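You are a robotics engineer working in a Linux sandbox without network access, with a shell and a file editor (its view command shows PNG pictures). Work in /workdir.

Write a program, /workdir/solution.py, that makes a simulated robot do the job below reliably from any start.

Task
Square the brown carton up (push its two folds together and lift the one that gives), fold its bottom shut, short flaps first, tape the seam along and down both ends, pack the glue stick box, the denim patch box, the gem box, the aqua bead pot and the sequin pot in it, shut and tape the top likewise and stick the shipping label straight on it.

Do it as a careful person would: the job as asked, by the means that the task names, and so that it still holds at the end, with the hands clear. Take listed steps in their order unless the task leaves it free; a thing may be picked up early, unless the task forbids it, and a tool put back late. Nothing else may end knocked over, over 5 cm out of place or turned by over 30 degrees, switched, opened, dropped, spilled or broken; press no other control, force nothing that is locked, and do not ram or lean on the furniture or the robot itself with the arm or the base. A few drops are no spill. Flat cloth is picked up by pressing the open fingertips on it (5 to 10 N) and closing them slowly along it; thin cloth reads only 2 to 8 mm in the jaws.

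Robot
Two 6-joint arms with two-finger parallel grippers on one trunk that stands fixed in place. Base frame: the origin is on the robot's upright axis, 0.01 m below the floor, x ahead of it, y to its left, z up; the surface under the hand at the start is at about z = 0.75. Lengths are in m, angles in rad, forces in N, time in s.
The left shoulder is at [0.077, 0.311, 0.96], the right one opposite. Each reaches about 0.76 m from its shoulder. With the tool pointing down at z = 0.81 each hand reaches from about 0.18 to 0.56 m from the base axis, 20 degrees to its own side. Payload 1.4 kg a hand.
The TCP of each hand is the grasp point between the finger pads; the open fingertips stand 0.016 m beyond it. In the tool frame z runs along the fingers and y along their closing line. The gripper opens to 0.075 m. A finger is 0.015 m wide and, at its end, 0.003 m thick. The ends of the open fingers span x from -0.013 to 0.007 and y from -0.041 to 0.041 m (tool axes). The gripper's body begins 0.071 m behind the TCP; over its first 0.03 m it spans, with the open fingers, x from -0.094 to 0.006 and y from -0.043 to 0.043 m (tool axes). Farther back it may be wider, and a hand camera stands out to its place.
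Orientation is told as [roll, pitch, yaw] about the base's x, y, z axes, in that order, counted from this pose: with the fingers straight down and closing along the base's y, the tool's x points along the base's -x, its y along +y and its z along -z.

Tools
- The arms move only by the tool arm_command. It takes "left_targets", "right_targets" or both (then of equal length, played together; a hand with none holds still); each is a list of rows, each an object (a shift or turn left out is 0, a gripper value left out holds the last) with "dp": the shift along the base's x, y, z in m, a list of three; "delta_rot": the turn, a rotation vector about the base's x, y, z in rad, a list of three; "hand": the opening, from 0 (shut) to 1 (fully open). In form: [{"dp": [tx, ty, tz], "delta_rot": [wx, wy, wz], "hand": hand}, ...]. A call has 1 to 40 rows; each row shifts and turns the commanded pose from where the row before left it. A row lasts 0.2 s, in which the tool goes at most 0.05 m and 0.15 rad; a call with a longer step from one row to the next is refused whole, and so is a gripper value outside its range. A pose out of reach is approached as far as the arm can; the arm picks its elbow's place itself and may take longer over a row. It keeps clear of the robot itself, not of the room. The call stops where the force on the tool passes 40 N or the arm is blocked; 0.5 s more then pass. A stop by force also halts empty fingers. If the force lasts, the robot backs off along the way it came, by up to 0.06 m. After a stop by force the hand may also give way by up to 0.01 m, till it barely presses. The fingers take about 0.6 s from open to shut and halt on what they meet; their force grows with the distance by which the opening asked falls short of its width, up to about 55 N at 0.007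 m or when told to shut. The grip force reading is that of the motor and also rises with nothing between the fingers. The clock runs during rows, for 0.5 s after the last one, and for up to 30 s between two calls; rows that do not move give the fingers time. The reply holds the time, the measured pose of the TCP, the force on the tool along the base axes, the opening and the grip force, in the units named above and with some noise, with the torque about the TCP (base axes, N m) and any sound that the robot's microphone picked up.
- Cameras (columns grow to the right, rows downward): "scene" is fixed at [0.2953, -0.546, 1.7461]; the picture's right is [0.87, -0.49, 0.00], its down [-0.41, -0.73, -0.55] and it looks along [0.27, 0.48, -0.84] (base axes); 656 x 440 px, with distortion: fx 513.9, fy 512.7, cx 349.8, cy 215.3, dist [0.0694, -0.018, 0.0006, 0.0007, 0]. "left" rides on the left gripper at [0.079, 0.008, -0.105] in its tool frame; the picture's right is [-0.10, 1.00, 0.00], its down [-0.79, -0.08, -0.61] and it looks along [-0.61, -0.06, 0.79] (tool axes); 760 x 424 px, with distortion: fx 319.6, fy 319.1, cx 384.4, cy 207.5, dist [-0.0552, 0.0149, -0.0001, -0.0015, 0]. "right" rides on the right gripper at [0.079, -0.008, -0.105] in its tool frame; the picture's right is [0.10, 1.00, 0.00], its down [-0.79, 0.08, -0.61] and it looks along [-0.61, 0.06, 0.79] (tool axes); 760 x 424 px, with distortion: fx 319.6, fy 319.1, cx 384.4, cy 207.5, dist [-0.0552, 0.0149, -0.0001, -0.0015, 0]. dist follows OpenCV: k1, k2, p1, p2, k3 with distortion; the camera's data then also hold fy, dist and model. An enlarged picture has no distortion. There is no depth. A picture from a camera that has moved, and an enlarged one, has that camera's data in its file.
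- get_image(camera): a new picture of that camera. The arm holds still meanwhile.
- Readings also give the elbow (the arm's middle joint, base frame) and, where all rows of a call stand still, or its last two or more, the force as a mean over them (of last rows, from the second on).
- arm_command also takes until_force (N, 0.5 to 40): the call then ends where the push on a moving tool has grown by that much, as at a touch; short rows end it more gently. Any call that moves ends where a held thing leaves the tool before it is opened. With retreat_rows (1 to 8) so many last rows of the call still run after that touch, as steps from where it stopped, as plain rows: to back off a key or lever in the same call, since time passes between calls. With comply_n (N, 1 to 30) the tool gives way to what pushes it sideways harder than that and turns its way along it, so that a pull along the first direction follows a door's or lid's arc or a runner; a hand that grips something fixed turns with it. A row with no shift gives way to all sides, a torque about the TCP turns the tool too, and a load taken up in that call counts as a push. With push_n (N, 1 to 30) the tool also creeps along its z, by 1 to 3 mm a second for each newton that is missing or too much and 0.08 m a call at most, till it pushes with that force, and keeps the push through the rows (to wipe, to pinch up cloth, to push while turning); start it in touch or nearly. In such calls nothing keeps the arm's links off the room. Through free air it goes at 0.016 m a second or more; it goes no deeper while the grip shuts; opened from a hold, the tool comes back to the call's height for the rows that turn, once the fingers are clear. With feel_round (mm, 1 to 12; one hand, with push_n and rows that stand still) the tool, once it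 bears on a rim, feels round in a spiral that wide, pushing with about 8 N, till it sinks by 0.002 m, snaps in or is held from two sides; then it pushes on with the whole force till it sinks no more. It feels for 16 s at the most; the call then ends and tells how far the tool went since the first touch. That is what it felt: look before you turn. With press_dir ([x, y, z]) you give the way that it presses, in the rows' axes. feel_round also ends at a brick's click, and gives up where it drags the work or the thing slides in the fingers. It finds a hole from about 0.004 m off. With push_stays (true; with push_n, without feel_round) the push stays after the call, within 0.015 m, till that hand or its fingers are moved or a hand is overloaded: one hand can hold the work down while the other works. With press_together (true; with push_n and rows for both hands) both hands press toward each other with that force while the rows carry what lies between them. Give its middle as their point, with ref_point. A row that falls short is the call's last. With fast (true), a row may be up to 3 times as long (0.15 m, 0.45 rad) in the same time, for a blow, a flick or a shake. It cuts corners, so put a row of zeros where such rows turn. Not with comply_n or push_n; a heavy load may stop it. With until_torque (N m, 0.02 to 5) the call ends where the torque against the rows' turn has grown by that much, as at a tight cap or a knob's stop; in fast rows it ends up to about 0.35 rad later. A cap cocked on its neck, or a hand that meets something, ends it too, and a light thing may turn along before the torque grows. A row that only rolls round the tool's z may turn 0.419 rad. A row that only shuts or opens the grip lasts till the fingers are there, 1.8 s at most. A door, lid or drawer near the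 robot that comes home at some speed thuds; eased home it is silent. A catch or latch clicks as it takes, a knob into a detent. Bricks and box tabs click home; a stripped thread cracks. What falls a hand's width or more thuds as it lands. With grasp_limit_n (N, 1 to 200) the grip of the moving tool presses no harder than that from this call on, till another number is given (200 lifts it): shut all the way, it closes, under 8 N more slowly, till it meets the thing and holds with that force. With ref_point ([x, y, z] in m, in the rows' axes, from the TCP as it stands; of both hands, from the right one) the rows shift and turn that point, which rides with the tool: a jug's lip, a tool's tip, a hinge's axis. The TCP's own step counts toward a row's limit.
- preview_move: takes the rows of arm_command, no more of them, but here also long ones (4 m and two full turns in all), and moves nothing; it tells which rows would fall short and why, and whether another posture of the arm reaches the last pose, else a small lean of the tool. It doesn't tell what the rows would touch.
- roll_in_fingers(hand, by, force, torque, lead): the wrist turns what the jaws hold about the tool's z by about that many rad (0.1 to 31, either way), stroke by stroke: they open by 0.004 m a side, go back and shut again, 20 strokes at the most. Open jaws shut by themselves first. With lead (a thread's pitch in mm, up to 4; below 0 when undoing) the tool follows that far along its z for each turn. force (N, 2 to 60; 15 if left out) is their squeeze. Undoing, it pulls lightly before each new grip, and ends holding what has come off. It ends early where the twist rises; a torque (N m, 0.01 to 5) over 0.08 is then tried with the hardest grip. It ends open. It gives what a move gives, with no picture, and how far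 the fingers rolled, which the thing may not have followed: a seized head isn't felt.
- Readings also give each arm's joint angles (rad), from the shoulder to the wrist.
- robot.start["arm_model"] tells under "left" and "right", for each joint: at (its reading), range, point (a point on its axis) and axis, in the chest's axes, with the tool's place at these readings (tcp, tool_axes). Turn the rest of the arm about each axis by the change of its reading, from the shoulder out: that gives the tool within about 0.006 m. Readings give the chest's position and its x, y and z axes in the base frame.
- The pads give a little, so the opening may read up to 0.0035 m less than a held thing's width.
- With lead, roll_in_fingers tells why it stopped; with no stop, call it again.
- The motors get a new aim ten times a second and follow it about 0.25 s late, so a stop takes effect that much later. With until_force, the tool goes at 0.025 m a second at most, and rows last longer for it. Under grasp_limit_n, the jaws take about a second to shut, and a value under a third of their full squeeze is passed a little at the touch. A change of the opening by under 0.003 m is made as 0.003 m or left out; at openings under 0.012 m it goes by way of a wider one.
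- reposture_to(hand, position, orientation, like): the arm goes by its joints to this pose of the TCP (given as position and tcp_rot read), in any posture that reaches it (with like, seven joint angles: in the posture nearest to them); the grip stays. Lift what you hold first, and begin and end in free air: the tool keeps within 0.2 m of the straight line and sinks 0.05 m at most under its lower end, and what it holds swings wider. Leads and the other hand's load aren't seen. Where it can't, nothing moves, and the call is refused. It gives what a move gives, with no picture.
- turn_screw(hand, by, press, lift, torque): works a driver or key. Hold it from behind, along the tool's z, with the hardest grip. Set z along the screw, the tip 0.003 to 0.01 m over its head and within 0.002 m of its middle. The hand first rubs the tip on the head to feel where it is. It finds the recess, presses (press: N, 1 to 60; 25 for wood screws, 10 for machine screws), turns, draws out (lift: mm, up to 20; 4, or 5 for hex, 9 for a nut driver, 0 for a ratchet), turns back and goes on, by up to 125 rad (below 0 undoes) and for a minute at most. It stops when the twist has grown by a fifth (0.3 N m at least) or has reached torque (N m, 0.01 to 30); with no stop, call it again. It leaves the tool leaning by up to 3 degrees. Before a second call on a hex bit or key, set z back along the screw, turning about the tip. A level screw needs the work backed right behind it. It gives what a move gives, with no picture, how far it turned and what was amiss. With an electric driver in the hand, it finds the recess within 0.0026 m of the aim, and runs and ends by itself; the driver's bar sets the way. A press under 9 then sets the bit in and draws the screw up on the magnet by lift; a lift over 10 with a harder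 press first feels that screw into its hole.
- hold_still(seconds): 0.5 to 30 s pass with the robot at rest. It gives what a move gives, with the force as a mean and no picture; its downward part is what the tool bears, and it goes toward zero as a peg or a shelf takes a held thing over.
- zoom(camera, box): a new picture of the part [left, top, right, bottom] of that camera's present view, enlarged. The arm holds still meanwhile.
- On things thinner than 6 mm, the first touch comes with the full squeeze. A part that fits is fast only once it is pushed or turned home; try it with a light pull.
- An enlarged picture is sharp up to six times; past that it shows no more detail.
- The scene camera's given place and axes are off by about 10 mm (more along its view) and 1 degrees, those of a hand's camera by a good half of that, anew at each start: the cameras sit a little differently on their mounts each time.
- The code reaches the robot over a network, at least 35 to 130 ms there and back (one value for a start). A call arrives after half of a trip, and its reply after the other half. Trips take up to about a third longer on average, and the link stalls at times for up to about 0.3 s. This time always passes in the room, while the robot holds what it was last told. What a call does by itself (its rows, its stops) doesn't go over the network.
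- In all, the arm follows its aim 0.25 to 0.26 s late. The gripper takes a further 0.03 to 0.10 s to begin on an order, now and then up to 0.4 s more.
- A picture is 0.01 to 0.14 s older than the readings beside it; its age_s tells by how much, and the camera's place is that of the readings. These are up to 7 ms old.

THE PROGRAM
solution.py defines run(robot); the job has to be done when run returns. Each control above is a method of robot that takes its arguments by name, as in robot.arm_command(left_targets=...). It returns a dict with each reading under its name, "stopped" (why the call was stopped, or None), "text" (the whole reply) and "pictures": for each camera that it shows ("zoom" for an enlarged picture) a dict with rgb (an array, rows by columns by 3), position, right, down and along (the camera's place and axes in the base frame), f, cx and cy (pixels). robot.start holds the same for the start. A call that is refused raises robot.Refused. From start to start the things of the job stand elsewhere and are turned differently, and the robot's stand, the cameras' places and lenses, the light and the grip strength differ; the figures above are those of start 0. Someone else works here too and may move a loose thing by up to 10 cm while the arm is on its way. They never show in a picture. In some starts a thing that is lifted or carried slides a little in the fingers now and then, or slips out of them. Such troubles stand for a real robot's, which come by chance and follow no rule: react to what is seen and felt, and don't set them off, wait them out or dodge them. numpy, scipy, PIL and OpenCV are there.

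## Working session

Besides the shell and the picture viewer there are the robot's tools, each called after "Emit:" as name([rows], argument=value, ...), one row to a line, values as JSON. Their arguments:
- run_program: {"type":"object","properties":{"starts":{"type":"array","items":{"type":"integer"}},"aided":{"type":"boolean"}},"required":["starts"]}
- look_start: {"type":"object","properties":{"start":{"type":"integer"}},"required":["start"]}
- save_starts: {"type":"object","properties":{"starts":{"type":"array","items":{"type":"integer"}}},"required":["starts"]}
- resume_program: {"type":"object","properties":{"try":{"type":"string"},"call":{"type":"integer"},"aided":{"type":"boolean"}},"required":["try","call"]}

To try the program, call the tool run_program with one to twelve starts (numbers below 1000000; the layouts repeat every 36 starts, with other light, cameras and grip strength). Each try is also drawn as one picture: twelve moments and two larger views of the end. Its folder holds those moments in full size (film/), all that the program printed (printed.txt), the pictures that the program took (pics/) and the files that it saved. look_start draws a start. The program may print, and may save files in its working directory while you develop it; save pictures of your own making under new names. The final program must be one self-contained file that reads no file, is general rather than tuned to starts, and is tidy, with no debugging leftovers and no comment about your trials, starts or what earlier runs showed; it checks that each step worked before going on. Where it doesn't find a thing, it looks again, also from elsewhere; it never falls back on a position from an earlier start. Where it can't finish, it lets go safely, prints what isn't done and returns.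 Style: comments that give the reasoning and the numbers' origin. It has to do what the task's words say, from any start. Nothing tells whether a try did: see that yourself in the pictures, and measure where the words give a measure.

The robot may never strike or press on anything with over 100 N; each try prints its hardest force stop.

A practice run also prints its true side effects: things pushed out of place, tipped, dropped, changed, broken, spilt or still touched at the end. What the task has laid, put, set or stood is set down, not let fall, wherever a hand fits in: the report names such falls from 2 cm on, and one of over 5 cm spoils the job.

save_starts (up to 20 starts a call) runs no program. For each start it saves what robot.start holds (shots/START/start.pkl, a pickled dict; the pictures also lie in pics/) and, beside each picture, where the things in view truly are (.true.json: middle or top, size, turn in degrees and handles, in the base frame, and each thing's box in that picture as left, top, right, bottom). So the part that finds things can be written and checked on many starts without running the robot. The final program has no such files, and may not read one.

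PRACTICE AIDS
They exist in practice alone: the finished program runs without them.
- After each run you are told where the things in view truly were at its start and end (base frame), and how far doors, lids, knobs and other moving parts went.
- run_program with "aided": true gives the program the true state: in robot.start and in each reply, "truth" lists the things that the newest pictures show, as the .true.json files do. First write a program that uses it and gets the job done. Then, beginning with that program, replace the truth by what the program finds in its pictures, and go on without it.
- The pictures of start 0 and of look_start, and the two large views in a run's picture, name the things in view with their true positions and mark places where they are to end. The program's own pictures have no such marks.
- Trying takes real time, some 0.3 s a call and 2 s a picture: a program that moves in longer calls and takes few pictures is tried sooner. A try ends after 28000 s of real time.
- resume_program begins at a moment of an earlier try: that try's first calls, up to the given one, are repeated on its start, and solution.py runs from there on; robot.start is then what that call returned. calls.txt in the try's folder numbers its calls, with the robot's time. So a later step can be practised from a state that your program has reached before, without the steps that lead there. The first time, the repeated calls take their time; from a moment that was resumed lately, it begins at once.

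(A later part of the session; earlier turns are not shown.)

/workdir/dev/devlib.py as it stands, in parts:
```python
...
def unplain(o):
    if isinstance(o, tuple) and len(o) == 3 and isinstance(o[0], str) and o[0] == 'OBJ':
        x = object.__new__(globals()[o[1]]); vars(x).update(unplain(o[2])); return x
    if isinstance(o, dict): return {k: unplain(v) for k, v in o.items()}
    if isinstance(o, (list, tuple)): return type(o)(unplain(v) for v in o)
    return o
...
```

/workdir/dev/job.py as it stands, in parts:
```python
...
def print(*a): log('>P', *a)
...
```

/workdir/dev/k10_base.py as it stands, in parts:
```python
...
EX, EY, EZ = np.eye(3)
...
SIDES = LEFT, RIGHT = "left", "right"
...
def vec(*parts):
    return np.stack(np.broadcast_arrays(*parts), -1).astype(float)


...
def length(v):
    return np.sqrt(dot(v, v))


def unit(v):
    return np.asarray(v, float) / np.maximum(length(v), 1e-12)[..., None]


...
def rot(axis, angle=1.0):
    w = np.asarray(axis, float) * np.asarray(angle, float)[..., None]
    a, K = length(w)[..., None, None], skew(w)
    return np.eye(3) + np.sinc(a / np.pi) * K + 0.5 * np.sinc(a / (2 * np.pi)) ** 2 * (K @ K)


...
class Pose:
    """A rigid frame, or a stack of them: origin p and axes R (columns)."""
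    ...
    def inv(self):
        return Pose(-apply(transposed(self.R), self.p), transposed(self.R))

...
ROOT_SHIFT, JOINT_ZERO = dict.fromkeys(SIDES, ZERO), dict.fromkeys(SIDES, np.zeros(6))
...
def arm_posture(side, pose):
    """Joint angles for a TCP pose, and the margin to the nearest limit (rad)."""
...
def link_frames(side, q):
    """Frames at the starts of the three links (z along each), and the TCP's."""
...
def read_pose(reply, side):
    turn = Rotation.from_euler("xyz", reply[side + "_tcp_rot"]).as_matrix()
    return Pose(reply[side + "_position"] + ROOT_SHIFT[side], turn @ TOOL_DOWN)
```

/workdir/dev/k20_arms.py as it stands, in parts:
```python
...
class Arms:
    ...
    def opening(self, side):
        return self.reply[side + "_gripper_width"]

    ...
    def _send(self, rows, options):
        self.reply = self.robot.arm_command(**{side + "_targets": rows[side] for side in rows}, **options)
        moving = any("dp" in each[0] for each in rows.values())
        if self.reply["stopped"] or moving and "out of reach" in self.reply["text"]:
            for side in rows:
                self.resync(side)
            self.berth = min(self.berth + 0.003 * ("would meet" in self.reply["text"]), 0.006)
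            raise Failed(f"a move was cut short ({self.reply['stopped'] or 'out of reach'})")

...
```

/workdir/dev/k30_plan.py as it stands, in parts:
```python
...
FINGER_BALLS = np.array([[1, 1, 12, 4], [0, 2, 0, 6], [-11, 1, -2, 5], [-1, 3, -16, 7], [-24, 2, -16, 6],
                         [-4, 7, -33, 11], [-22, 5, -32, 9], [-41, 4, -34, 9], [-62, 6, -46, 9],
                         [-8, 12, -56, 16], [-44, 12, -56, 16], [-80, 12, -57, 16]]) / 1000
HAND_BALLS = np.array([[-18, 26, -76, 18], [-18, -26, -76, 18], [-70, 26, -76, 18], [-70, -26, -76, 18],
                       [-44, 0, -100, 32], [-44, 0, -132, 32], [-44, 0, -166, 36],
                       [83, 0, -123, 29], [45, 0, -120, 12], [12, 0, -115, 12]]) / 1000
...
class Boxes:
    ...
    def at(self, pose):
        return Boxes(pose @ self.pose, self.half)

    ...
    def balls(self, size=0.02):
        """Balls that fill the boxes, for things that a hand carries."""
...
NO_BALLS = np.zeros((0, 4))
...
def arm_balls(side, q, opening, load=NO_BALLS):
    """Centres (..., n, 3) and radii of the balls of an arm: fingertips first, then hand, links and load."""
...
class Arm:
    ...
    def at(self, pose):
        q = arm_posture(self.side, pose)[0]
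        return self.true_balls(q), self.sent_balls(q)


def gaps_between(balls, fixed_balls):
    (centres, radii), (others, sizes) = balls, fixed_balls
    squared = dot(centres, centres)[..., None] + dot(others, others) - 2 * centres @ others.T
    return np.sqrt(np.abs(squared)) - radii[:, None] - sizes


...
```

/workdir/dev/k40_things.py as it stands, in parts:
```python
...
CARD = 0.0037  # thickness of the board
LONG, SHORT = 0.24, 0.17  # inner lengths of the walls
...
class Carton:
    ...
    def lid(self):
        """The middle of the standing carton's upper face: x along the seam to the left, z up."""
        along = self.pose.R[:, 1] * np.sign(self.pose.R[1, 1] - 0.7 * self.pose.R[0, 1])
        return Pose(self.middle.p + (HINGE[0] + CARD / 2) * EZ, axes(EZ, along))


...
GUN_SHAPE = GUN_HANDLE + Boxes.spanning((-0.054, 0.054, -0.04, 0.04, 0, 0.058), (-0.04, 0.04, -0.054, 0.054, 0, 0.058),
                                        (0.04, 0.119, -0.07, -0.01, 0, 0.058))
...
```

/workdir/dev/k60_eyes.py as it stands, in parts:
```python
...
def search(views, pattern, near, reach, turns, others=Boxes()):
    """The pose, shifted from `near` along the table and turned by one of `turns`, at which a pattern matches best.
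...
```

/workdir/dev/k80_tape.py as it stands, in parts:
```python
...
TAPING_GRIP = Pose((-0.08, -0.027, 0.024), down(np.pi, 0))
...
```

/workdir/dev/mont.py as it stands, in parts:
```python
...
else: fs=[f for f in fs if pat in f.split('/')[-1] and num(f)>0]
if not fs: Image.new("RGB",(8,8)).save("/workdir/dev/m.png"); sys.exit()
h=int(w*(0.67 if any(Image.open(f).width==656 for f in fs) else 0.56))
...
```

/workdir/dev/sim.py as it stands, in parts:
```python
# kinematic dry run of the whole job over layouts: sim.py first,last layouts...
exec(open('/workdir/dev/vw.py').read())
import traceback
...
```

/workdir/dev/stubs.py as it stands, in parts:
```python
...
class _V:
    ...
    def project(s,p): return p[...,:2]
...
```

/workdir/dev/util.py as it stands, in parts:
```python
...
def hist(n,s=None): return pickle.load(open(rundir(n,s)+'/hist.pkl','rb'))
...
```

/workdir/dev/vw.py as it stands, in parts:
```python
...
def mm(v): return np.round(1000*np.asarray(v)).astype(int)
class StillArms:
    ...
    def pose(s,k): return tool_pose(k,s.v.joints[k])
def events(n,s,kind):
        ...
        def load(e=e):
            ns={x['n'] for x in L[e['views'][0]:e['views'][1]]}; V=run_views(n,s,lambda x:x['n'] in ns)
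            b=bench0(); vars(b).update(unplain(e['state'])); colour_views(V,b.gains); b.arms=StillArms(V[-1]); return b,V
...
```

```bash
cd /workdir && sed -n '/^ROBOT_BODY/,/^class Arm/p' dev/k30*.py | head -50; grep -l "would meet" runs/06[79]_start*/log.txt | tr '\n' ' '; cat > /tmp/w.py <<'EOF'
exec(open('/workdir/dev/vw.py').read())
import re
for n,s in ((69,41),(69,46),(69,40),(67,4),(67,21)):
  H=hist(n,s)
  for i,h in enumerate(H):
    if 'would meet' in (h.get('text') or ''):
        JOINT_ZERO.update(h['offset']); ROOT_SHIFT.update(h['root'])
        B={}
        for k in SIDES:
            q=arm_posture(k,Pose(*h['sent'][k]))[0]; c,r=arm_balls(k,q,h[k+'_gripper_width']); B[k]=(c-ROOT_SHIFT[k],r)
        g=gaps_between(B[RIGHT],B[LEFT]); o=np.dstack(np.unravel_index(np.argsort(g.ravel())[:3],g.shape))[0]
        L=Pose(*h['aim'][LEFT])
        print(n,s,h['n'],re.search(r'row \d+: .*?rad',h['text'])[0].replace('the arm would meet the other arm',''),[(int(a),int(b),int(mm(g[a,b]))) for a,b in o],'Lz',L.R[:,2].round(2),'Lx',L.R[:,0].round(2))
print(list(h.keys()))
EOF
python3 /tmp/w.py
```

```text
ROBOT_BODY = Boxes.spanning((-0.2, 0.16, -0.42, 0.42, 0.3, 0.85), (-0.2, 0, -0.2, 0.2, 0.85, 1.7),
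                            (0.01, 0.11, 0.25, 0.35, 0.85, 1.0), (0.01, 0.11, -0.35, -0.25, 0.85, 1.0))


def arm_balls(side, q, opening, load=NO_BALLS):
    """Centres (..., n, 3) and radii of the balls of an arm: fingertips first, then hand, links and load."""
    frames = link_frames(side, q[..., None, :])
    fingers = np.repeat(FINGER_BALLS + (0, opening / 2, 0, 0), 2, 0)
    fingers[1::2, 1] *= -1
    parts = list(zip([frames[3]] + frames[2::-1] + [frames[3]],
                     [np.vstack([fingers, HAND_BALLS])] + LINK_BALLS[::-1] + [load]))
    return (np.concatenate([frame @ balls[:, :3] for frame, balls in parts], -2),
            np.concatenate([balls[:, 3] for _, balls in parts]))


class Arm:
runs/067_start11/log.txt runs/067_start21/log.txt runs/067_start30/log.txt runs/067_start4/log.txt runs/067_start9/log.txt runs/069_start40/log.txt runs/069_start41/log.txt runs/069_start46/log.txt 69 41 887 row 12: ; short by 0.01 m and 0.035 rad [(0, 43, 34), (4, 43, 37), (2, 43, 38)] Lz [ 0.1  -0.83 -0.56] Lx [-0.65  0.37 -0.66]
69 46 845 row 12: ; short by 0.005 m and 0.017 rad [(0, 37, 36), (0, 43, 36), (4, 43, 39)] Lz [ 0.14 -0.73 -0.66] Lx [-0.91  0.17 -0.38]
69 46 912 row 13: ; short by 0.004 m and 0.017 rad [(0, 37, 39), (0, 43, 42), (4, 43, 44)] Lz [ 0.04 -0.88 -0.47] Lx [-0.41  0.42 -0.81]
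69 40 1065 row 13: ; short by 0.003 m and 0.017 rad [(0, 37, 40), (0, 43, 47), (2, 37, 48)] Lz [ 0.13 -0.86 -0.49] Lx [-0.78  0.22 -0.59]
67 4 954 row 12: ; short by 0.004 m and 0.017 rad [(0, 37, 26), (0, 38, 34), (2, 37, 35)] Lz [ 0.21 -0.66 -0.72] Lx [-0.66  0.45 -0.6 ]
67 4 1017 row 13: ; short by 0.005 m and 0.017 rad [(0, 37, 27), (0, 38, 33), (2, 37, 35)] Lz [ 0.21 -0.66 -0.72] Lx [-0.66  0.45 -0.6 ]
67 4 1080 row 13: ; short by 0.005 m and 0.017 rad [(0, 37, 27), (0, 38, 35), (2, 37, 36)] Lz [ 0.21 -0.66 -0.72] Lx [-0.66  0.45 -0.6 ]
67 4 1143 row 12: ; short by 0.006 m and 0.017 rad [(0, 37, 22), (2, 37, 30), (0, 38, 32)] Lz [ 0.2  -0.66 -0.72] Lx [-0.65  0.45 -0.6 ]
67 4 1210 row 12: ; short by 0.007 m and 0.017 rad [(0, 37, 21), (2, 37, 29), (4, 37, 31)] Lz [ 0.2  -0.66 -0.72] Lx [-0.65  0.46 -0.6 ]
67 21 808 row 12: ; short by 0.006 m and 0.017 rad [(0, 37, 20), (2, 37, 27), (4, 37, 28)] Lz [ 0.12 -0.86 -0.49] Lx [-0.78  0.22 -0.59]
67 21 871 row 13: ; short by 0.005 m and 0.017 rad [(0, 37, 24), (0, 38, 28), (2, 37, 30)] Lz [ 0.12 -0.86 -0.49] Lx [-0.78  0.22 -0.59]
67 21 935 row 13: ; short by 0.004 m and 0.017 rad [(0, 37, 25), (0, 38, 30), (2, 37, 32)] Lz [ 0.13 -0.86 -0.49] Lx [-0.78  0.22 -0.59]
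67 21 1056 row 13: ; short by 0.005 m and 0.017 rad [(0, 37, 24), (2, 37, 30), (0, 38, 30)] Lz [ 0.13 -0.86 -0.49] Lx [-0.78  0.22 -0.59]
['stopped', 'text', 't', 'left_position', 'left_tcp_rot', 'left_ft_force', 'left_moment', 'left_gripper_width', 'left_grasp_force', 'left_joint angles', 'left_elbow', 'right_position', 'right_tcp_rot', 'right_ft_force', 'right_moment', 'right_gripper_width', 'right_grasp_force', 'right_joint angles', 'right_elbow', "right joints allow a turn about the tool's z of", 'chest position', 'chest axes', 'truth', 'n', 'call', 'aim', 'sent', 'push', 'wanted', 'going', 'trim', 'offset', 'width', 'point', 'burden', 'root']
```

```bash
cd /workdir && sed -n '/^FINGER_BALLS/,/^ROBOT_BODY/p' dev/k30*.py | head -20; cat > /tmp/w.py <<'EOF'
exec(open('/workdir/dev/vw.py').read())
import re
rows=[]
for d in sorted(glob.glob('/workdir/runs/06[79]_start*')):
  n,s=int(d.split('/')[-1][:3]),int(d.split('start')[1]); H=[h for h in hist(n,s) if h['call']=='arm_command']; seen=0
  for i,h in enumerate(H):
    if h['push'][LEFT][2]>-18 or not 0.02<h['right_gripper_width']<0.024: seen=0; continue
    seen+=1
    if seen!=3: continue
    JOINT_ZERO.update(h['offset']); ROOT_SHIFT.update(h['root']); B={}
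    for k in SIDES:
        q=arm_posture(k,Pose(*h['sent'][k]))[0]; c,r=arm_balls(k,q,h[k+'_gripper_width'],GUN_SHAPE.at(TAPING_GRIP.inv()).balls() if k==RIGHT else NO_BALLS); B[k]=(c-ROOT_SHIFT[k],r)
    g=gaps_between(B[RIGHT],B[LEFT]); N=len(B[LEFT][1]); nf=2*len(FINGER_BALLS); nh=nf+len(HAND_BALLS)
    m=re.search(r'row (\d+): the arm would meet.*?short by ([\d.]+)',h['text'])
    rows.append((int(mm(g[:nf].min())),n,s,h['n'],[int(mm(g[a:z].min())) for a,z in((nf,nh),(nh,N),(N,None))],int(g[:nf].min(0).argmin()),m.groups() if m else ''))
for r in sorted(rows)[:42]: print(*r)
EOF
python3 /tmp/w.py
```

```text
FINGER_BALLS = np.array([[1, 1, 12, 4], [0, 2, 0, 6], [-11, 1, -2, 5], [-1, 3, -16, 7], [-24, 2, -16, 6],
                         [-4, 7, -33, 11], [-22, 5, -32, 9], [-41, 4, -34, 9], [-62, 6, -46, 9],
                         [-8, 12, -56, 16], [-44, 12, -56, 16], [-80, 12, -57, 16]]) / 1000
HAND_BALLS = np.array([[-18, 26, -76, 18], [-18, -26, -76, 18], [-70, 26, -76, 18], [-70, -26, -76, 18],
                       [-44, 0, -100, 32], [-44, 0, -132, 32], [-44, 0, -166, 36],
                       [83, 0, -123, 29], [45, 0, -120, 12], [12, 0, -115, 12]]) / 1000
LINK_BALLS = [np.array([[0, 0, 140, 50], [0, 0, 205, 50], [0, 0, 264, 62]]) / 1000,
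              np.array([[-45, 0, 60, 42], [-32, 0, 115, 40], [-19, 0, 170, 40], [-9, 0, 212, 42]]) / 1000,
              np.array([[0, 0, 0, 48], [-35, 0, 38, 32], [-62, 0, 74, 44]]) / 1000]
AT_TIP = 6  # so many of the first balls make up the fingertips


class Boxes:
    """Oriented boxes: a stack of poses with their half sizes."""

    def __init__(self, pose=Pose(np.zeros((0, 3))), half=np.zeros((0, 3))):
        self.pose = Pose(np.reshape(pose.p, (-1, 3)), np.reshape(pose.R, (-1, 3, 3)))
        self.half = np.reshape(half, (-1, 3))

    @classmethod
20 67 11 989 [33, 93, -12] 41 
21 67 9 1295 [41, 106, -25] 41 
22 67 29 850 [41, 110, -19] 41 
23 69 38 834 [40, 94, 5] 41 
24 67 7 892 [43, 103, -13] 41 
24 69 48 742 [42, 93, 0] 41 
27 67 22 360 [75, 158, 24] 43 
28 69 39 1013 [43, 103, 6] 41 
28 69 40 381 [45, 118, -18] 42 
29 67 21 378 [48, 112, -21] 43 
29 67 30 392 [47, 112, -14] 42 
29 69 44 870 [48, 121, -4] 41 
29 69 52 874 [49, 111, -15] 41 
30 67 11 518 [86, 178, 32] 42 
30 67 23 1089 [49, 124, -9] 41 
30 67 29 419 [74, 162, 25] 43 
31 69 42 754 [49, 103, 6] 41 
32 67 7 469 [84, 159, 26] 43 
32 67 9 750 [48, 120, -11] 41 
36 69 36 916 [55, 128, -8] 41 
36 69 40 1128 [53, 127, -3] 41 
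36 69 49 1001 [55, 133, -2] 41 
38 67 1 970 [57, 126, -1] 41 
39 69 41 1007 [55, 129, -5] 41 
39 69 44 377 [55, 126, -4] 41 
40 67 1 553 [66, 133, 3] 43 
40 67 23 484 [54, 127, -4] 41 
42 69 46 426 [61, 127, 1] 42 
42 69 46 1068 [58, 138, 2] 41 
42 69 52 419 [57, 127, 2] 41 
43 67 22 796 [68, 137, 2] 41 
43 69 51 434 [59, 127, 2] 42 
46 67 0 403 [103, 180, 50] 43 
46 69 36 449 [63, 131, 0] 42 
46 69 38 382 [75, 142, 11] 43 
48 69 41 410 [66, 135, 5] 42 
48 69 48 369 [64, 135, 4] 41 
49 67 4 353 [71, 138, 3] 43 
49 69 39 462 [68, 133, 5] 42 
53 69 51 894 [78, 153, 14] 41 
58 69 42 380 [76, 143, 14] 43 
60 69 49 349 [76, 148, 18] 42 
```

```bash
cd /workdir && cat > /tmp/w.py <<'EOF'
exec(open('/workdir/dev/vw.py').read())
import re
rows=[]
for d in sorted(glob.glob('/workdir/runs/06[79]_start*')):
  n,s=int(d.split('/')[-1][:3]),int(d.split('start')[1]); H=[h for h in hist(n,s) if h['call']=='arm_command']; seen=0
  for i,h in enumerate(H):
    if h['push'][LEFT][2]>-18 or not 0.02<h['right_gripper_width']<0.024: seen=0; continue
    seen+=1
    if seen!=2: continue
    JOINT_ZERO.update(h['offset']); ROOT_SHIFT.update(h['root']); B={}; Q={}
    for k in SIDES:
        Q[k]=q=arm_posture(k,Pose(*h['sent'][k]))[0]; c,r=arm_balls(k,q,h[k+'_gripper_width']); B[k]=(c-ROOT_SHIFT[k],r)
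    qr=arm_posture(LEFT,read_pose(h,LEFT))[0]; c,r=arm_balls(LEFT,qr,0); Br=(c-ROOT_SHIFT[LEFT],r)
    g=gaps_between(B[RIGHT],B[LEFT]); g2=gaps_between(B[RIGHT],Br); nf=24
    m=re.search(r'row (\d+): the arm would meet.*?short by ([\d.]+)',h['text'])
    F=link_frames(LEFT,Q[LEFT]); tip=Pose(*h['sent'][RIGHT]).p-ROOT_SHIFT[RIGHT]+ROOT_SHIFT[LEFT]
    rows.append((int(mm(g[:nf].min())),n,s,mm(g[:nf,[37,38,43,42]].min(0)),mm(g2[:nf,[37,38,43,42]].min(0)),mm(F[1].inv()@tip),'FAIL' if m else ''))
for r in sorted(rows)[:30]: print(*r)
EOF
python3 /tmp/w.py
```

```text
Traceback (most recent call last):
  File "/tmp/w.py", line 18, in <module>
    for r in sorted(rows)[:30]: print(*r)
             ~~~~~~^^^^^^
ValueError: The truth value of an array with more than one element is ambiguous. Use a.any() or a.all()
```

```bash
cd /workdir && sed -i 's/sorted(rows)\[:30\]/sorted(rows,key=lambda r:r[0])[:34]/' /tmp/w.py; python3 /tmp/w.py | sed 's/  */ /g; s/\[ /[/g'
```

```text
17 67 7 [49 17 36 55] [67 44 49 65] [-7 -66 129] 
20 67 21 [20 29 39 79] [49 26 44 81] [-47 -79 79] FAIL
20 67 23 [32 20 40 68] [68 37 52 75] [-10 -70 99] 
21 67 4 [21 32 41 93] [52 31 56 96] [-45 -80 79] FAIL
22 67 4 [22 32 42 93] [54 33 57 97] [-44 -81 80] FAIL
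22 67 9 [34 22 32 52] [65 36 38 56] [0 -69 94] 
24 67 21 [24 28 45 84] [54 28 47 86] [-51 -81 86] FAIL
24 67 21 [24 30 46 87] [52 26 49 89] [-55 -81 84] FAIL
25 67 21 [25 30 46 86] [56 30 49 88] [-52 -83 86] FAIL
25 67 30 [39 25 62 103] [68 35 74 114] [-62 -81 115] 
26 67 11 [42 26 36 75] [58 42 46 81] [-42 -86 112] 
26 67 4 [26 34 44 95] [58 37 61 99] [-41 -84 82] FAIL
26 67 9 [36 26 56 95] [65 33 66 103] [-54 -83 108] 
27 67 4 [27 33 46 96] [59 37 61 99] [-41 -85 84] FAIL
27 67 4 [27 35 45 97] [58 38 63 101] [-42 -86 82] FAIL
30 67 29 [35 30 41 60] [63 37 47 64] [-15 -82 90] 
32 69 38 [54 32 41 66] [70 49 52 74] [-31 -92 120] 
34 67 21 [38 34 72 122] [66 32 81 130] [-80 -81 107] 
34 69 41 [39 59 34 80] [57 52 54 88] [-28 -98 54] FAIL
35 69 42 [60 35 42 67] [77 64 55 77] [-4 -86 125] 
36 67 23 [36 36 63 103] [62 34 74 112] [-58 -90 95] 
36 69 46 [36 49 36 84] [60 49 58 90] [-24 -93 66] FAIL
36 69 51 [52 57 36 62] [73 63 57 77] [13 -94 65] 
37 67 22 [64 78 37 56] [77 76 55 69] [21 -103 47] 
37 69 36 [47 61 37 77] [67 59 56 76] [-15 -101 58] 
38 69 44 [38 40 47 76] [66 44 53 78] [-29 -93 83] 
38 69 52 [59 38 74 111] [81 52 84 121] [-41 -97 129] 
39 67 1 [51 39 45 76] [84 63 54 80] [10 -84 91] 
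39 69 44 [55 39 65 105] [79 52 74 110] [-40 -99 117] 
39 69 46 [52 39 77 117] [80 49 85 126] [-50 -98 117] 
39 69 46 [39 52 42 87] [60 49 63 92] [-29 -98 68] FAIL
39 69 49 [39 42 44 75] [65 46 63 84] [-15 -91 81] 
40 69 40 [40 58 47 94] [57 47 62 95] [-48 -102 60] FAIL
40 69 51 [56 40 75 115] [81 51 84 124] [-51 -99 121] 
```

```bash
cd /workdir && for s in 39 40; do f=runs/069_start$s/log.txt; grep -B12 "^>P While taping the top: the roller" $f | grep -v "^- right margin" | sed -E 's/ arm_ t=[0-9.]+//; s/ +/ /g; s/\[ /[/g; s/0\./\./g; s/ (bb|fb|lb|rb|bt|ft|lt|rt)=90//g' | cut -c1-170; done; G="gun roller" dev/X 69 39 10;  G="gun roller" dev/X 69 40 10
```

```text
#940 | R[.573 -.259 .955] e[2 -5 -1] r[0 0 -1] F[10 -8 -5] w21.9 !! heard: rip
#941 | R[.551 -.218 1. ] e[-21 36 -2] r[6 8 8] F[3 1 -5] w21.9 C[.509, -.029, .794] y-53 t90 ft=89 W=9.2 !! heard: rip, rip
#942 | R[.586 -.275 .979] e[-4 3 5] r[3 2 1] F[-8 3 1] w21.9 !! heard: snap, rip
#943 | R[.576 -.261 1.001] e[-3 2 -8] r[1 2 1] F[9 -4 -8] w21.9
#944 | R[.535 -.209 1.024] e[-4 1 -8] r[0 2 0] F[9 -2 -6] w21.9
#945 | R[.535 -.209 1.022] e[-4 0 -6] r[0 2 0] F[-2 -2 5] w21.9 !! heard: rip
#946 | R[.481 -.137 1.026] e[0 -4 -2] r[-1 0 0] F[7 -1 -1] w21.9 !! heard: rip, rip
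#947 | L[.403 -.028 .861] e[2 -1 5] r[0 0 1] F[1 0 -2] w74.8 C[.509, -.029, .794] y-53 t90 ft=89 W=9.1
#948 | L[.401 -.029 .905] e[1 -1 0] r[0 0 1] F[-1 2 -4] w74.8
#949 | L[.269 .461 1.018] e[-1 1 -2] r[0 1 0] F[7 3 4] w74.8 C[.509, -.029, .794] y-53 t90 ft=89 W=9.1
#950 | R[.443 -.084 1.027] e[0 -4 -1] r[-1 0 0] F[8 2 0] w21.9 C[.509, -.029, .794] y-53 t90 ft=89 W=9.1 !! heard: rip, rip
#951 | R[.371 -. 1.012] e[-13 0 -24] r[-3 4 2] F[-4 -6 -2] w21.9 C[.509, -.029, .794] y-53 t90 W=9.1 !! heard: rip, rip, snap
>P While taping the top: the roller has left the seam.
#982 hold t=210.3 | L[.398 -.07 .921] e[-1 -1 -3] r[0 0 0] F[-8 9 -2] w74.7 | R[.638 -.365 .919] e[3 -3 4] r[1 0 -1] F[0 -1 2] w21.7
#984 hold t=2101.7 | L[.398 -.07 .921] e[-1 -1 -3] r[0 0 0] F[-8 9 -2] w74.7 | R[.638 -.365 .919] e[2 -3 4] r[1 0 -1] F[0 -1 2] w21.7
> #985 gun roller [0 0 0] handle err [25 -34 48]
#986 | L[.383 -.053 .862] e[-15 16 7] r[4 3 0] F[-1 2 22] w74.5 C[.368, -.173, .796] y128 t90 W=89.3
#987 | R[.638 -.364 .919] e[2 -3 4] r[0 -1 -1] F[0 -1 2] w21.7
#988 | R[.627 -.356 .933] e[8 -15 20] r[-2 -5 -3] F[9 -8 -5] w21.7
#989 | R[.628 -.357 .933] e[12 -19 22] r[-3 -5 -3] F[10 -9 -2] w21.7 !! heard: rip
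#990 | R[.623 -.347 .963] e[6 -9 6] r[-4 -5 -2] F[6 -7 -10] w22.5 !! heard: rip
#991 | R[.615 -.341 .977] e[2 -8 1] r[-1 -2 -1] F[8 -4 -9] w21.7
#992 | R[.602 -.321 1.007] e[2 -4 -5] r[-1 0 -1] F[10 -6 -7] w21.7
#993 | R[.562 -.27 1.033] e[3 -5 -1] r[-1 -1 -1] F[9 -4 -5] w21.7
#994 | R[.56 -.275 1.004] e[1 -10 -26] r[-3 1 -2] F[2 -3 0] w21.7
>P While taping the top: the roller has left the seam.
> #936 gun roller [-3 1 2] handle err [7 0 -7]
> #991 gun roller [1 0 -6] handle err [3 -4 -8]
> #896 gun roller [2 1 -9] handle err [6 4 -2]
> #985 gun roller [0 0 0] handle err [25 -34 48]
> #1044 gun roller [2 1 -9] handle err [6 2 -1]
> #1106 gun roller [2 -2 -2] handle err [6 1 -2]
```

```bash
cd /workdir && cat > /tmp/w.py <<'EOF'
exec(open('/workdir/dev/vw.py').read())
for d in sorted(glob.glob(f'/workdir/runs/{sys.argv[1]}_start*')):
  n,s=int(d.split('/')[-1][:3]),int(d.split('start')[1]); H=hist(n,s); E=[e for e in pickle.load(open(d+'/events.pkl','rb')) if e['kind']=='gun']
  for e in E:
    c=unplain(e['state'])['carton']; out=[]; 
    for h in [h for h in H if h['n']>e['n'] and h['call']=='arm_command'][:int(sys.argv[2])]:
        JOINT_ZERO.update(h['offset']); ROOT_SHIFT.update(h['root'])
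        A=object.__new__(Arms); A.reply=h; A.sent={k:Pose(*v) for k,v in h['sent'].items()}
        heard=h.get('heard') or ''; hs='r'*heard.count('rip')+'S'*heard.count('snap')
        if not 0.02<h['right_gripper_width']<0.024: break
        if length(h['push'][RIGHT])>1:
            p=mm(c.lid.inv()@(A.pose(RIGHT)@h['point'][RIGHT])); out.append(f'{p[0]},{p[2]}{hs}')
        elif hs: out.append(hs)
    print(s,e['step'],' '.join(out))
EOF
python3 /tmp/w.py 069 34
```

```text
36 5 -136,-55r -136,-16r -110,12r -24,13rr -24,13 -24,13 -23,13 41,14rr 119,15rrr 136,-15r 136,-61r 133,-72 156,-53 S
36 10 -138,-57rrS -139,-13rrS -112,11r -26,12rr -26,12 -26,12 -26,12 40,13rr 112,15rrr 135,-23r 135,-65rrS 132,-78 155,-57 S
38 5 -138,-56 -138,-15rr -113,12r -34,12rr -34,13 -34,13 -34,13 33,14rr 107,15rrr 135,-20r 135,-59r 133,-69 147,-49 S
38 10 -139,-54rrS -138,-9rrS -110,13r -27,13rr -26,13 -26,13 -26,13 41,14rr 111,15rrr 137,-18r 136,-59rrS 133,-73r 154,-55 S
39 5 -138,-53r -138,-13r r -104,8 -19,9rrr -19,10 -19,10 -19,10 47,12rr 116,13rrr 138,-15r 138,-60r 135,-69 153,-53 S
39 10 -141,-53r -70,8rr rS -93,8r -10,9rr -10,9 -10,9 -9,9 56,11rr 136,-11rrS 136,-11
39 10 -141,-55r -141,-12r r -112,7 -29,8rr -29,8 -29,8 -28,8 38,10rrr 110,11rrr 135,-21r 134,-62rrS 130,-72r 151,-58 S
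40 5 -136,-58 -133,-13rr -107,14r -20,15rrr -20,15 -20,15 -19,15 47,16rr 124,13rrr 139,-19r 139,-64r 135,-74 160,-58 S
40 10 -139,-59r -138,-15rrS -116,12r -29,13rr -29,13 -29,13 -28,13 40,14rr 112,15rrr S
40 10 -172,-44r -162,-16r -138,-15 -135,-17 S
40 10 -140,-57r -140,-13rrS -111,13r -31,14rr -31,15 -31,15 -31,14 37,16rr 109,16rrr S
40 10 -140,-59r -140,-12rrS -111,14r -29,15rr -29,15 -29,15 -29,15 38,16rr 109,16rrrr 140,-20r 140,-63rrS 136,-73r 157,-54 S
41 5 -135,-57 -135,-12rr -107,11r -24,13rr -23,13 -23,13 -23,13 41,14rr 117,14rrr 141,-17r 141,-62r 138,-70 155,-50 S
41 10 -139,-59r -139,-16rrS -117,11r -34,12rr -34,12 -34,12 -34,12 33,13rr 105,14rrr S
41 10 -140,-59rrS -140,-13rrS -110,11r -30,11rr -29,12 -29,12 -28,12 41,13rr 109,14rrr 137,-19r 136,-62rrS 133,-71r 153,-55 S
42 5 -138,-57 -138,-15rr -114,12r -29,12rr -29,12 -29,12 -28,12 39,13rr 109,14rrr r 138,-17r 137,-63r 134,-72 153,-53 S
42 10 -139,-56r -138,-13r -108,10r -27,10rr -27,10 -27,10 -27,10 43,11rr 111,12rrr 138,-20r 137,-61rrS 133,-74r 154,-55 S
44 5 -139,-53r -140,-11r -110,12r -31,12rr -31,12 -30,12 -30,12 37,13rr 107,14rrrr 137,-15r 136,-61r 133,-68 151,-54 S
44 10 -140,-56r -139,-10r -112,10r -29,11rr -28,11 -28,11 -28,11 38,12rr 108,13rrr 137,-20r 136,-61rrS 132,-72r 151,-53 S
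46 5 -137,-55r -137,-13r -108,9r -24,11rr -24,11 -24,11 -23,11 41,12rr 111,13rrr 137,-15r 136,-60r 133,-70 153,-55 S
46 10 -141,-56r -141,-11r r -117,9 -33,10rr -33,10 -33,10 -33,10 34,11rr 106,13rrrr S
46 10 -139,-58r -139,-13r r -113,7 -28,7rr -27,7 -27,7 -27,7 39,8rr 109,10rrr S
46 10 -140,-54r -140,-10r r -112,8 -29,9rr -28,9 -28,8 -28,8 39,10rr 109,11rrr 135,-19r 134,-64rrS 131,-77r 151,-57 S
48 5 -137,-54r -137,-11r -112,10r -26,10rr -26,10 -26,10 -26,10 39,11rr 111,11rrr 137,-16r 136,-62r 134,-70 151,-55 S
48 10 -141,-52r -141,-10r r -112,9 -31,9rr -30,9 -30,9 -30,9 37,10rr 107,10rrr 135,-18r 135,-59rrS 132,-72 149,-56 S
49 5 -137,-58 -136,-14rr -109,11r -26,12rr -26,12 -26,12 -25,12 41,13rr 112,15rrr 139,-19r 139,-61r 135,-75 155,-54 S
49 10 -139,-61r -138,-15rrS -113,10r -30,10rr -29,11 -29,11 -29,11 36,11rr 107,13rrr 142,-24r 141,-65rrS 137,-76 156,-51 S
51 5 -141,-56r -141,-17r -115,8r -30,9rr -30,9 -30,9 -29,9 38,11rr 106,12rrrr 132,-19r 132,-62r 129,-73 147,-53 S
51 10 -141,-58r -142,-16r r -116,8 -33,8rr -33,8 -33,8 -33,8 32,9rr 102,12rrrr 133,-18r 133,-60rrS 131,-72r 146,-52 S
52 5 -136,-60 -136,-17rr -110,9r -26,9rr -25,9 -25,9 -25,9 41,11rr 110,11rrr 140,-18r 140,-62r 136,-74 156,-55 S
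52 10 -139,-59r -138,-17r -114,7r -30,7rr -30,7 -30,7 -29,7 37,7rr 108,9rrr 134,-22r 133,-61rrS 130,-74 151,-59 S
```

```bash
cd /workdir && ls runs/069_start36 runs/069_start36/film; cat > /tmp/v.py <<'EOF'
exec(open('/workdir/dev/vw.py').read())
n=int(sys.argv[1]); rows=[]
for s in map(int,sys.argv[2:]):
    ev=[(e,l) for e,l in events(n,s,'carton') if e['step']==11][-1]; b,V=ev[1](); c=ev[0]['got']; lid=c.lid
    def face(fr,x,y):
        P=fr@vec(np.arange(*x,0.001)[None,:],np.arange(*y,0.001)[::-1,None],0); v=max(V,key=lambda v:unit(v.pose.p-fr.p)@fr.R[:,2])
        return cv2.remap(v.rgb,v.project(P).astype(np.float32),None,cv2.INTER_LINEAR)*np.uint8(unit(v.pose.p-fr.p)@fr.R[:,2]>0)
    e=LONG/2+CARD
    rows.append(np.hstack([face(lid@Pose((-e,0,0),rot(-EY,np.pi/2)),(-.11,0),(-.09,.09)),face(lid,(-e,e),(-.09,.09)),face(lid@Pose((e,0,0),rot(EY,np.pi/2)),(0,.11),(-.09,.09))]))
    cv2.putText(rows[-1],str(s),(3,15),0,.5,(255,255,255))
rows+=[0*rows[0]]*(len(rows)%2)
cv2.imwrite('/workdir/dev/m.png',np.vstack([np.hstack(rows[k:k+2]) for k in range(0,len(rows),2)])[...,::-1])
EOF
cp /tmp/v.py dev/lid.py; python3 dev/lid.py 69 36 39 40 46 49 52
```

```text
runs/069_start36:
calls.txt
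events.pkl
film
film.png
hist.pkl
log.txt
pics
printed.txt
solution.py
states.pkl
views.pkl

runs/069_start36/film:
00_0s.png
01_52s.png
02_105s.png
03_172s.png
04_324s.png
05_516s.png
06_822s.png
07_1068s.png
08_1314s.png
09_1536s.png
10_1893s.png
11_2225s.png
```

View /workdir/dev/m.png

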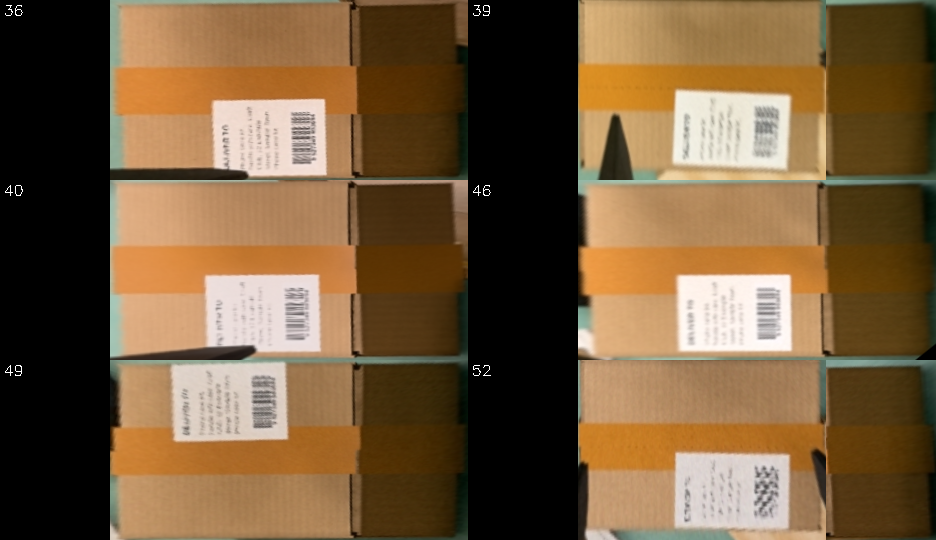

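```bash
cd /workdir && python3 -c "
import cv2
im=cv2.imread('runs/069_start36/film.png'); print(im.shape, cv2.imread('runs/069_start36/film/11_2225s.png').shape)
h=im.shape[0]; cv2.imwrite('dev/m.png',im[int(h*0.58):])
"
```

```text
(1000, 1280, 3) (400, 640, 3)
```

View /workdir/dev/m.png

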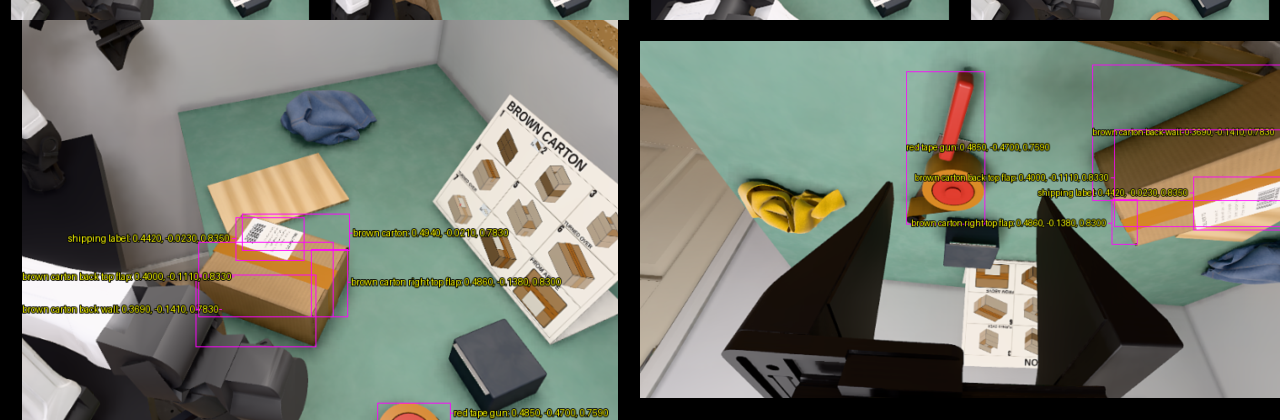

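```bash
cd /workdir && cat runs/069_start36/pics/000_scene.json | tr -d ' \n' | cut -c1-400; cat > dev/ends.py <<'EOF'
# ends.py run starts: crop of the last scene frame round the label
import cv2,glob,sys,numpy as np
out=[]
for s in sys.argv[2:]:
    im=cv2.imread(sorted(glob.glob(f'/workdir/runs/{int(sys.argv[1]):03d}_start{s}/film/*.png'))[-1]); h=cv2.cvtColor(im,cv2.COLOR_BGR2HSV)
    m=np.float32((h[...,0]>8)&(h[...,0]<24)&(h[...,1]>140)); m[:120]=0; m[:,400:]=0; m[:,:120]=0
    y,x=np.unravel_index(cv2.GaussianBlur(m,(0,0),30).argmax(),m.shape); x=np.clip(x,95,545); y=np.clip(y-12,75,325)
    c=cv2.resize(im[y-75:y+75,x-95:x+95],None,fx=1.3,fy=1.3); cv2.putText(c,s,(3,15),0,.5,(0,0,255),2); out.append(c)
out+=[0*out[0]]*(-len(out)%4)
cv2.imwrite('/workdir/dev/m.png',np.vstack([np.hstack(out[k:k+4]) for k in range(0,len(out),4)]))
EOF
python3 dev/ends.py 69 36 38 39 40 41 42 44 46 48 49 51 52
```

```text
{"position":[0.2922,-0.7169,1.6512],"right":[0.9204,-0.3911,0.0],"down":[-0.2855,-0.6719,-0.6834],"along":[0.2673,0.629,-0.73],"f":584.6,"cx":349.8,"cy":215.3,"fy":583.3,"dist":[0.0694,-0.018,0.0006,0.0007,0],"model":"radial","age_s":0.082}
```

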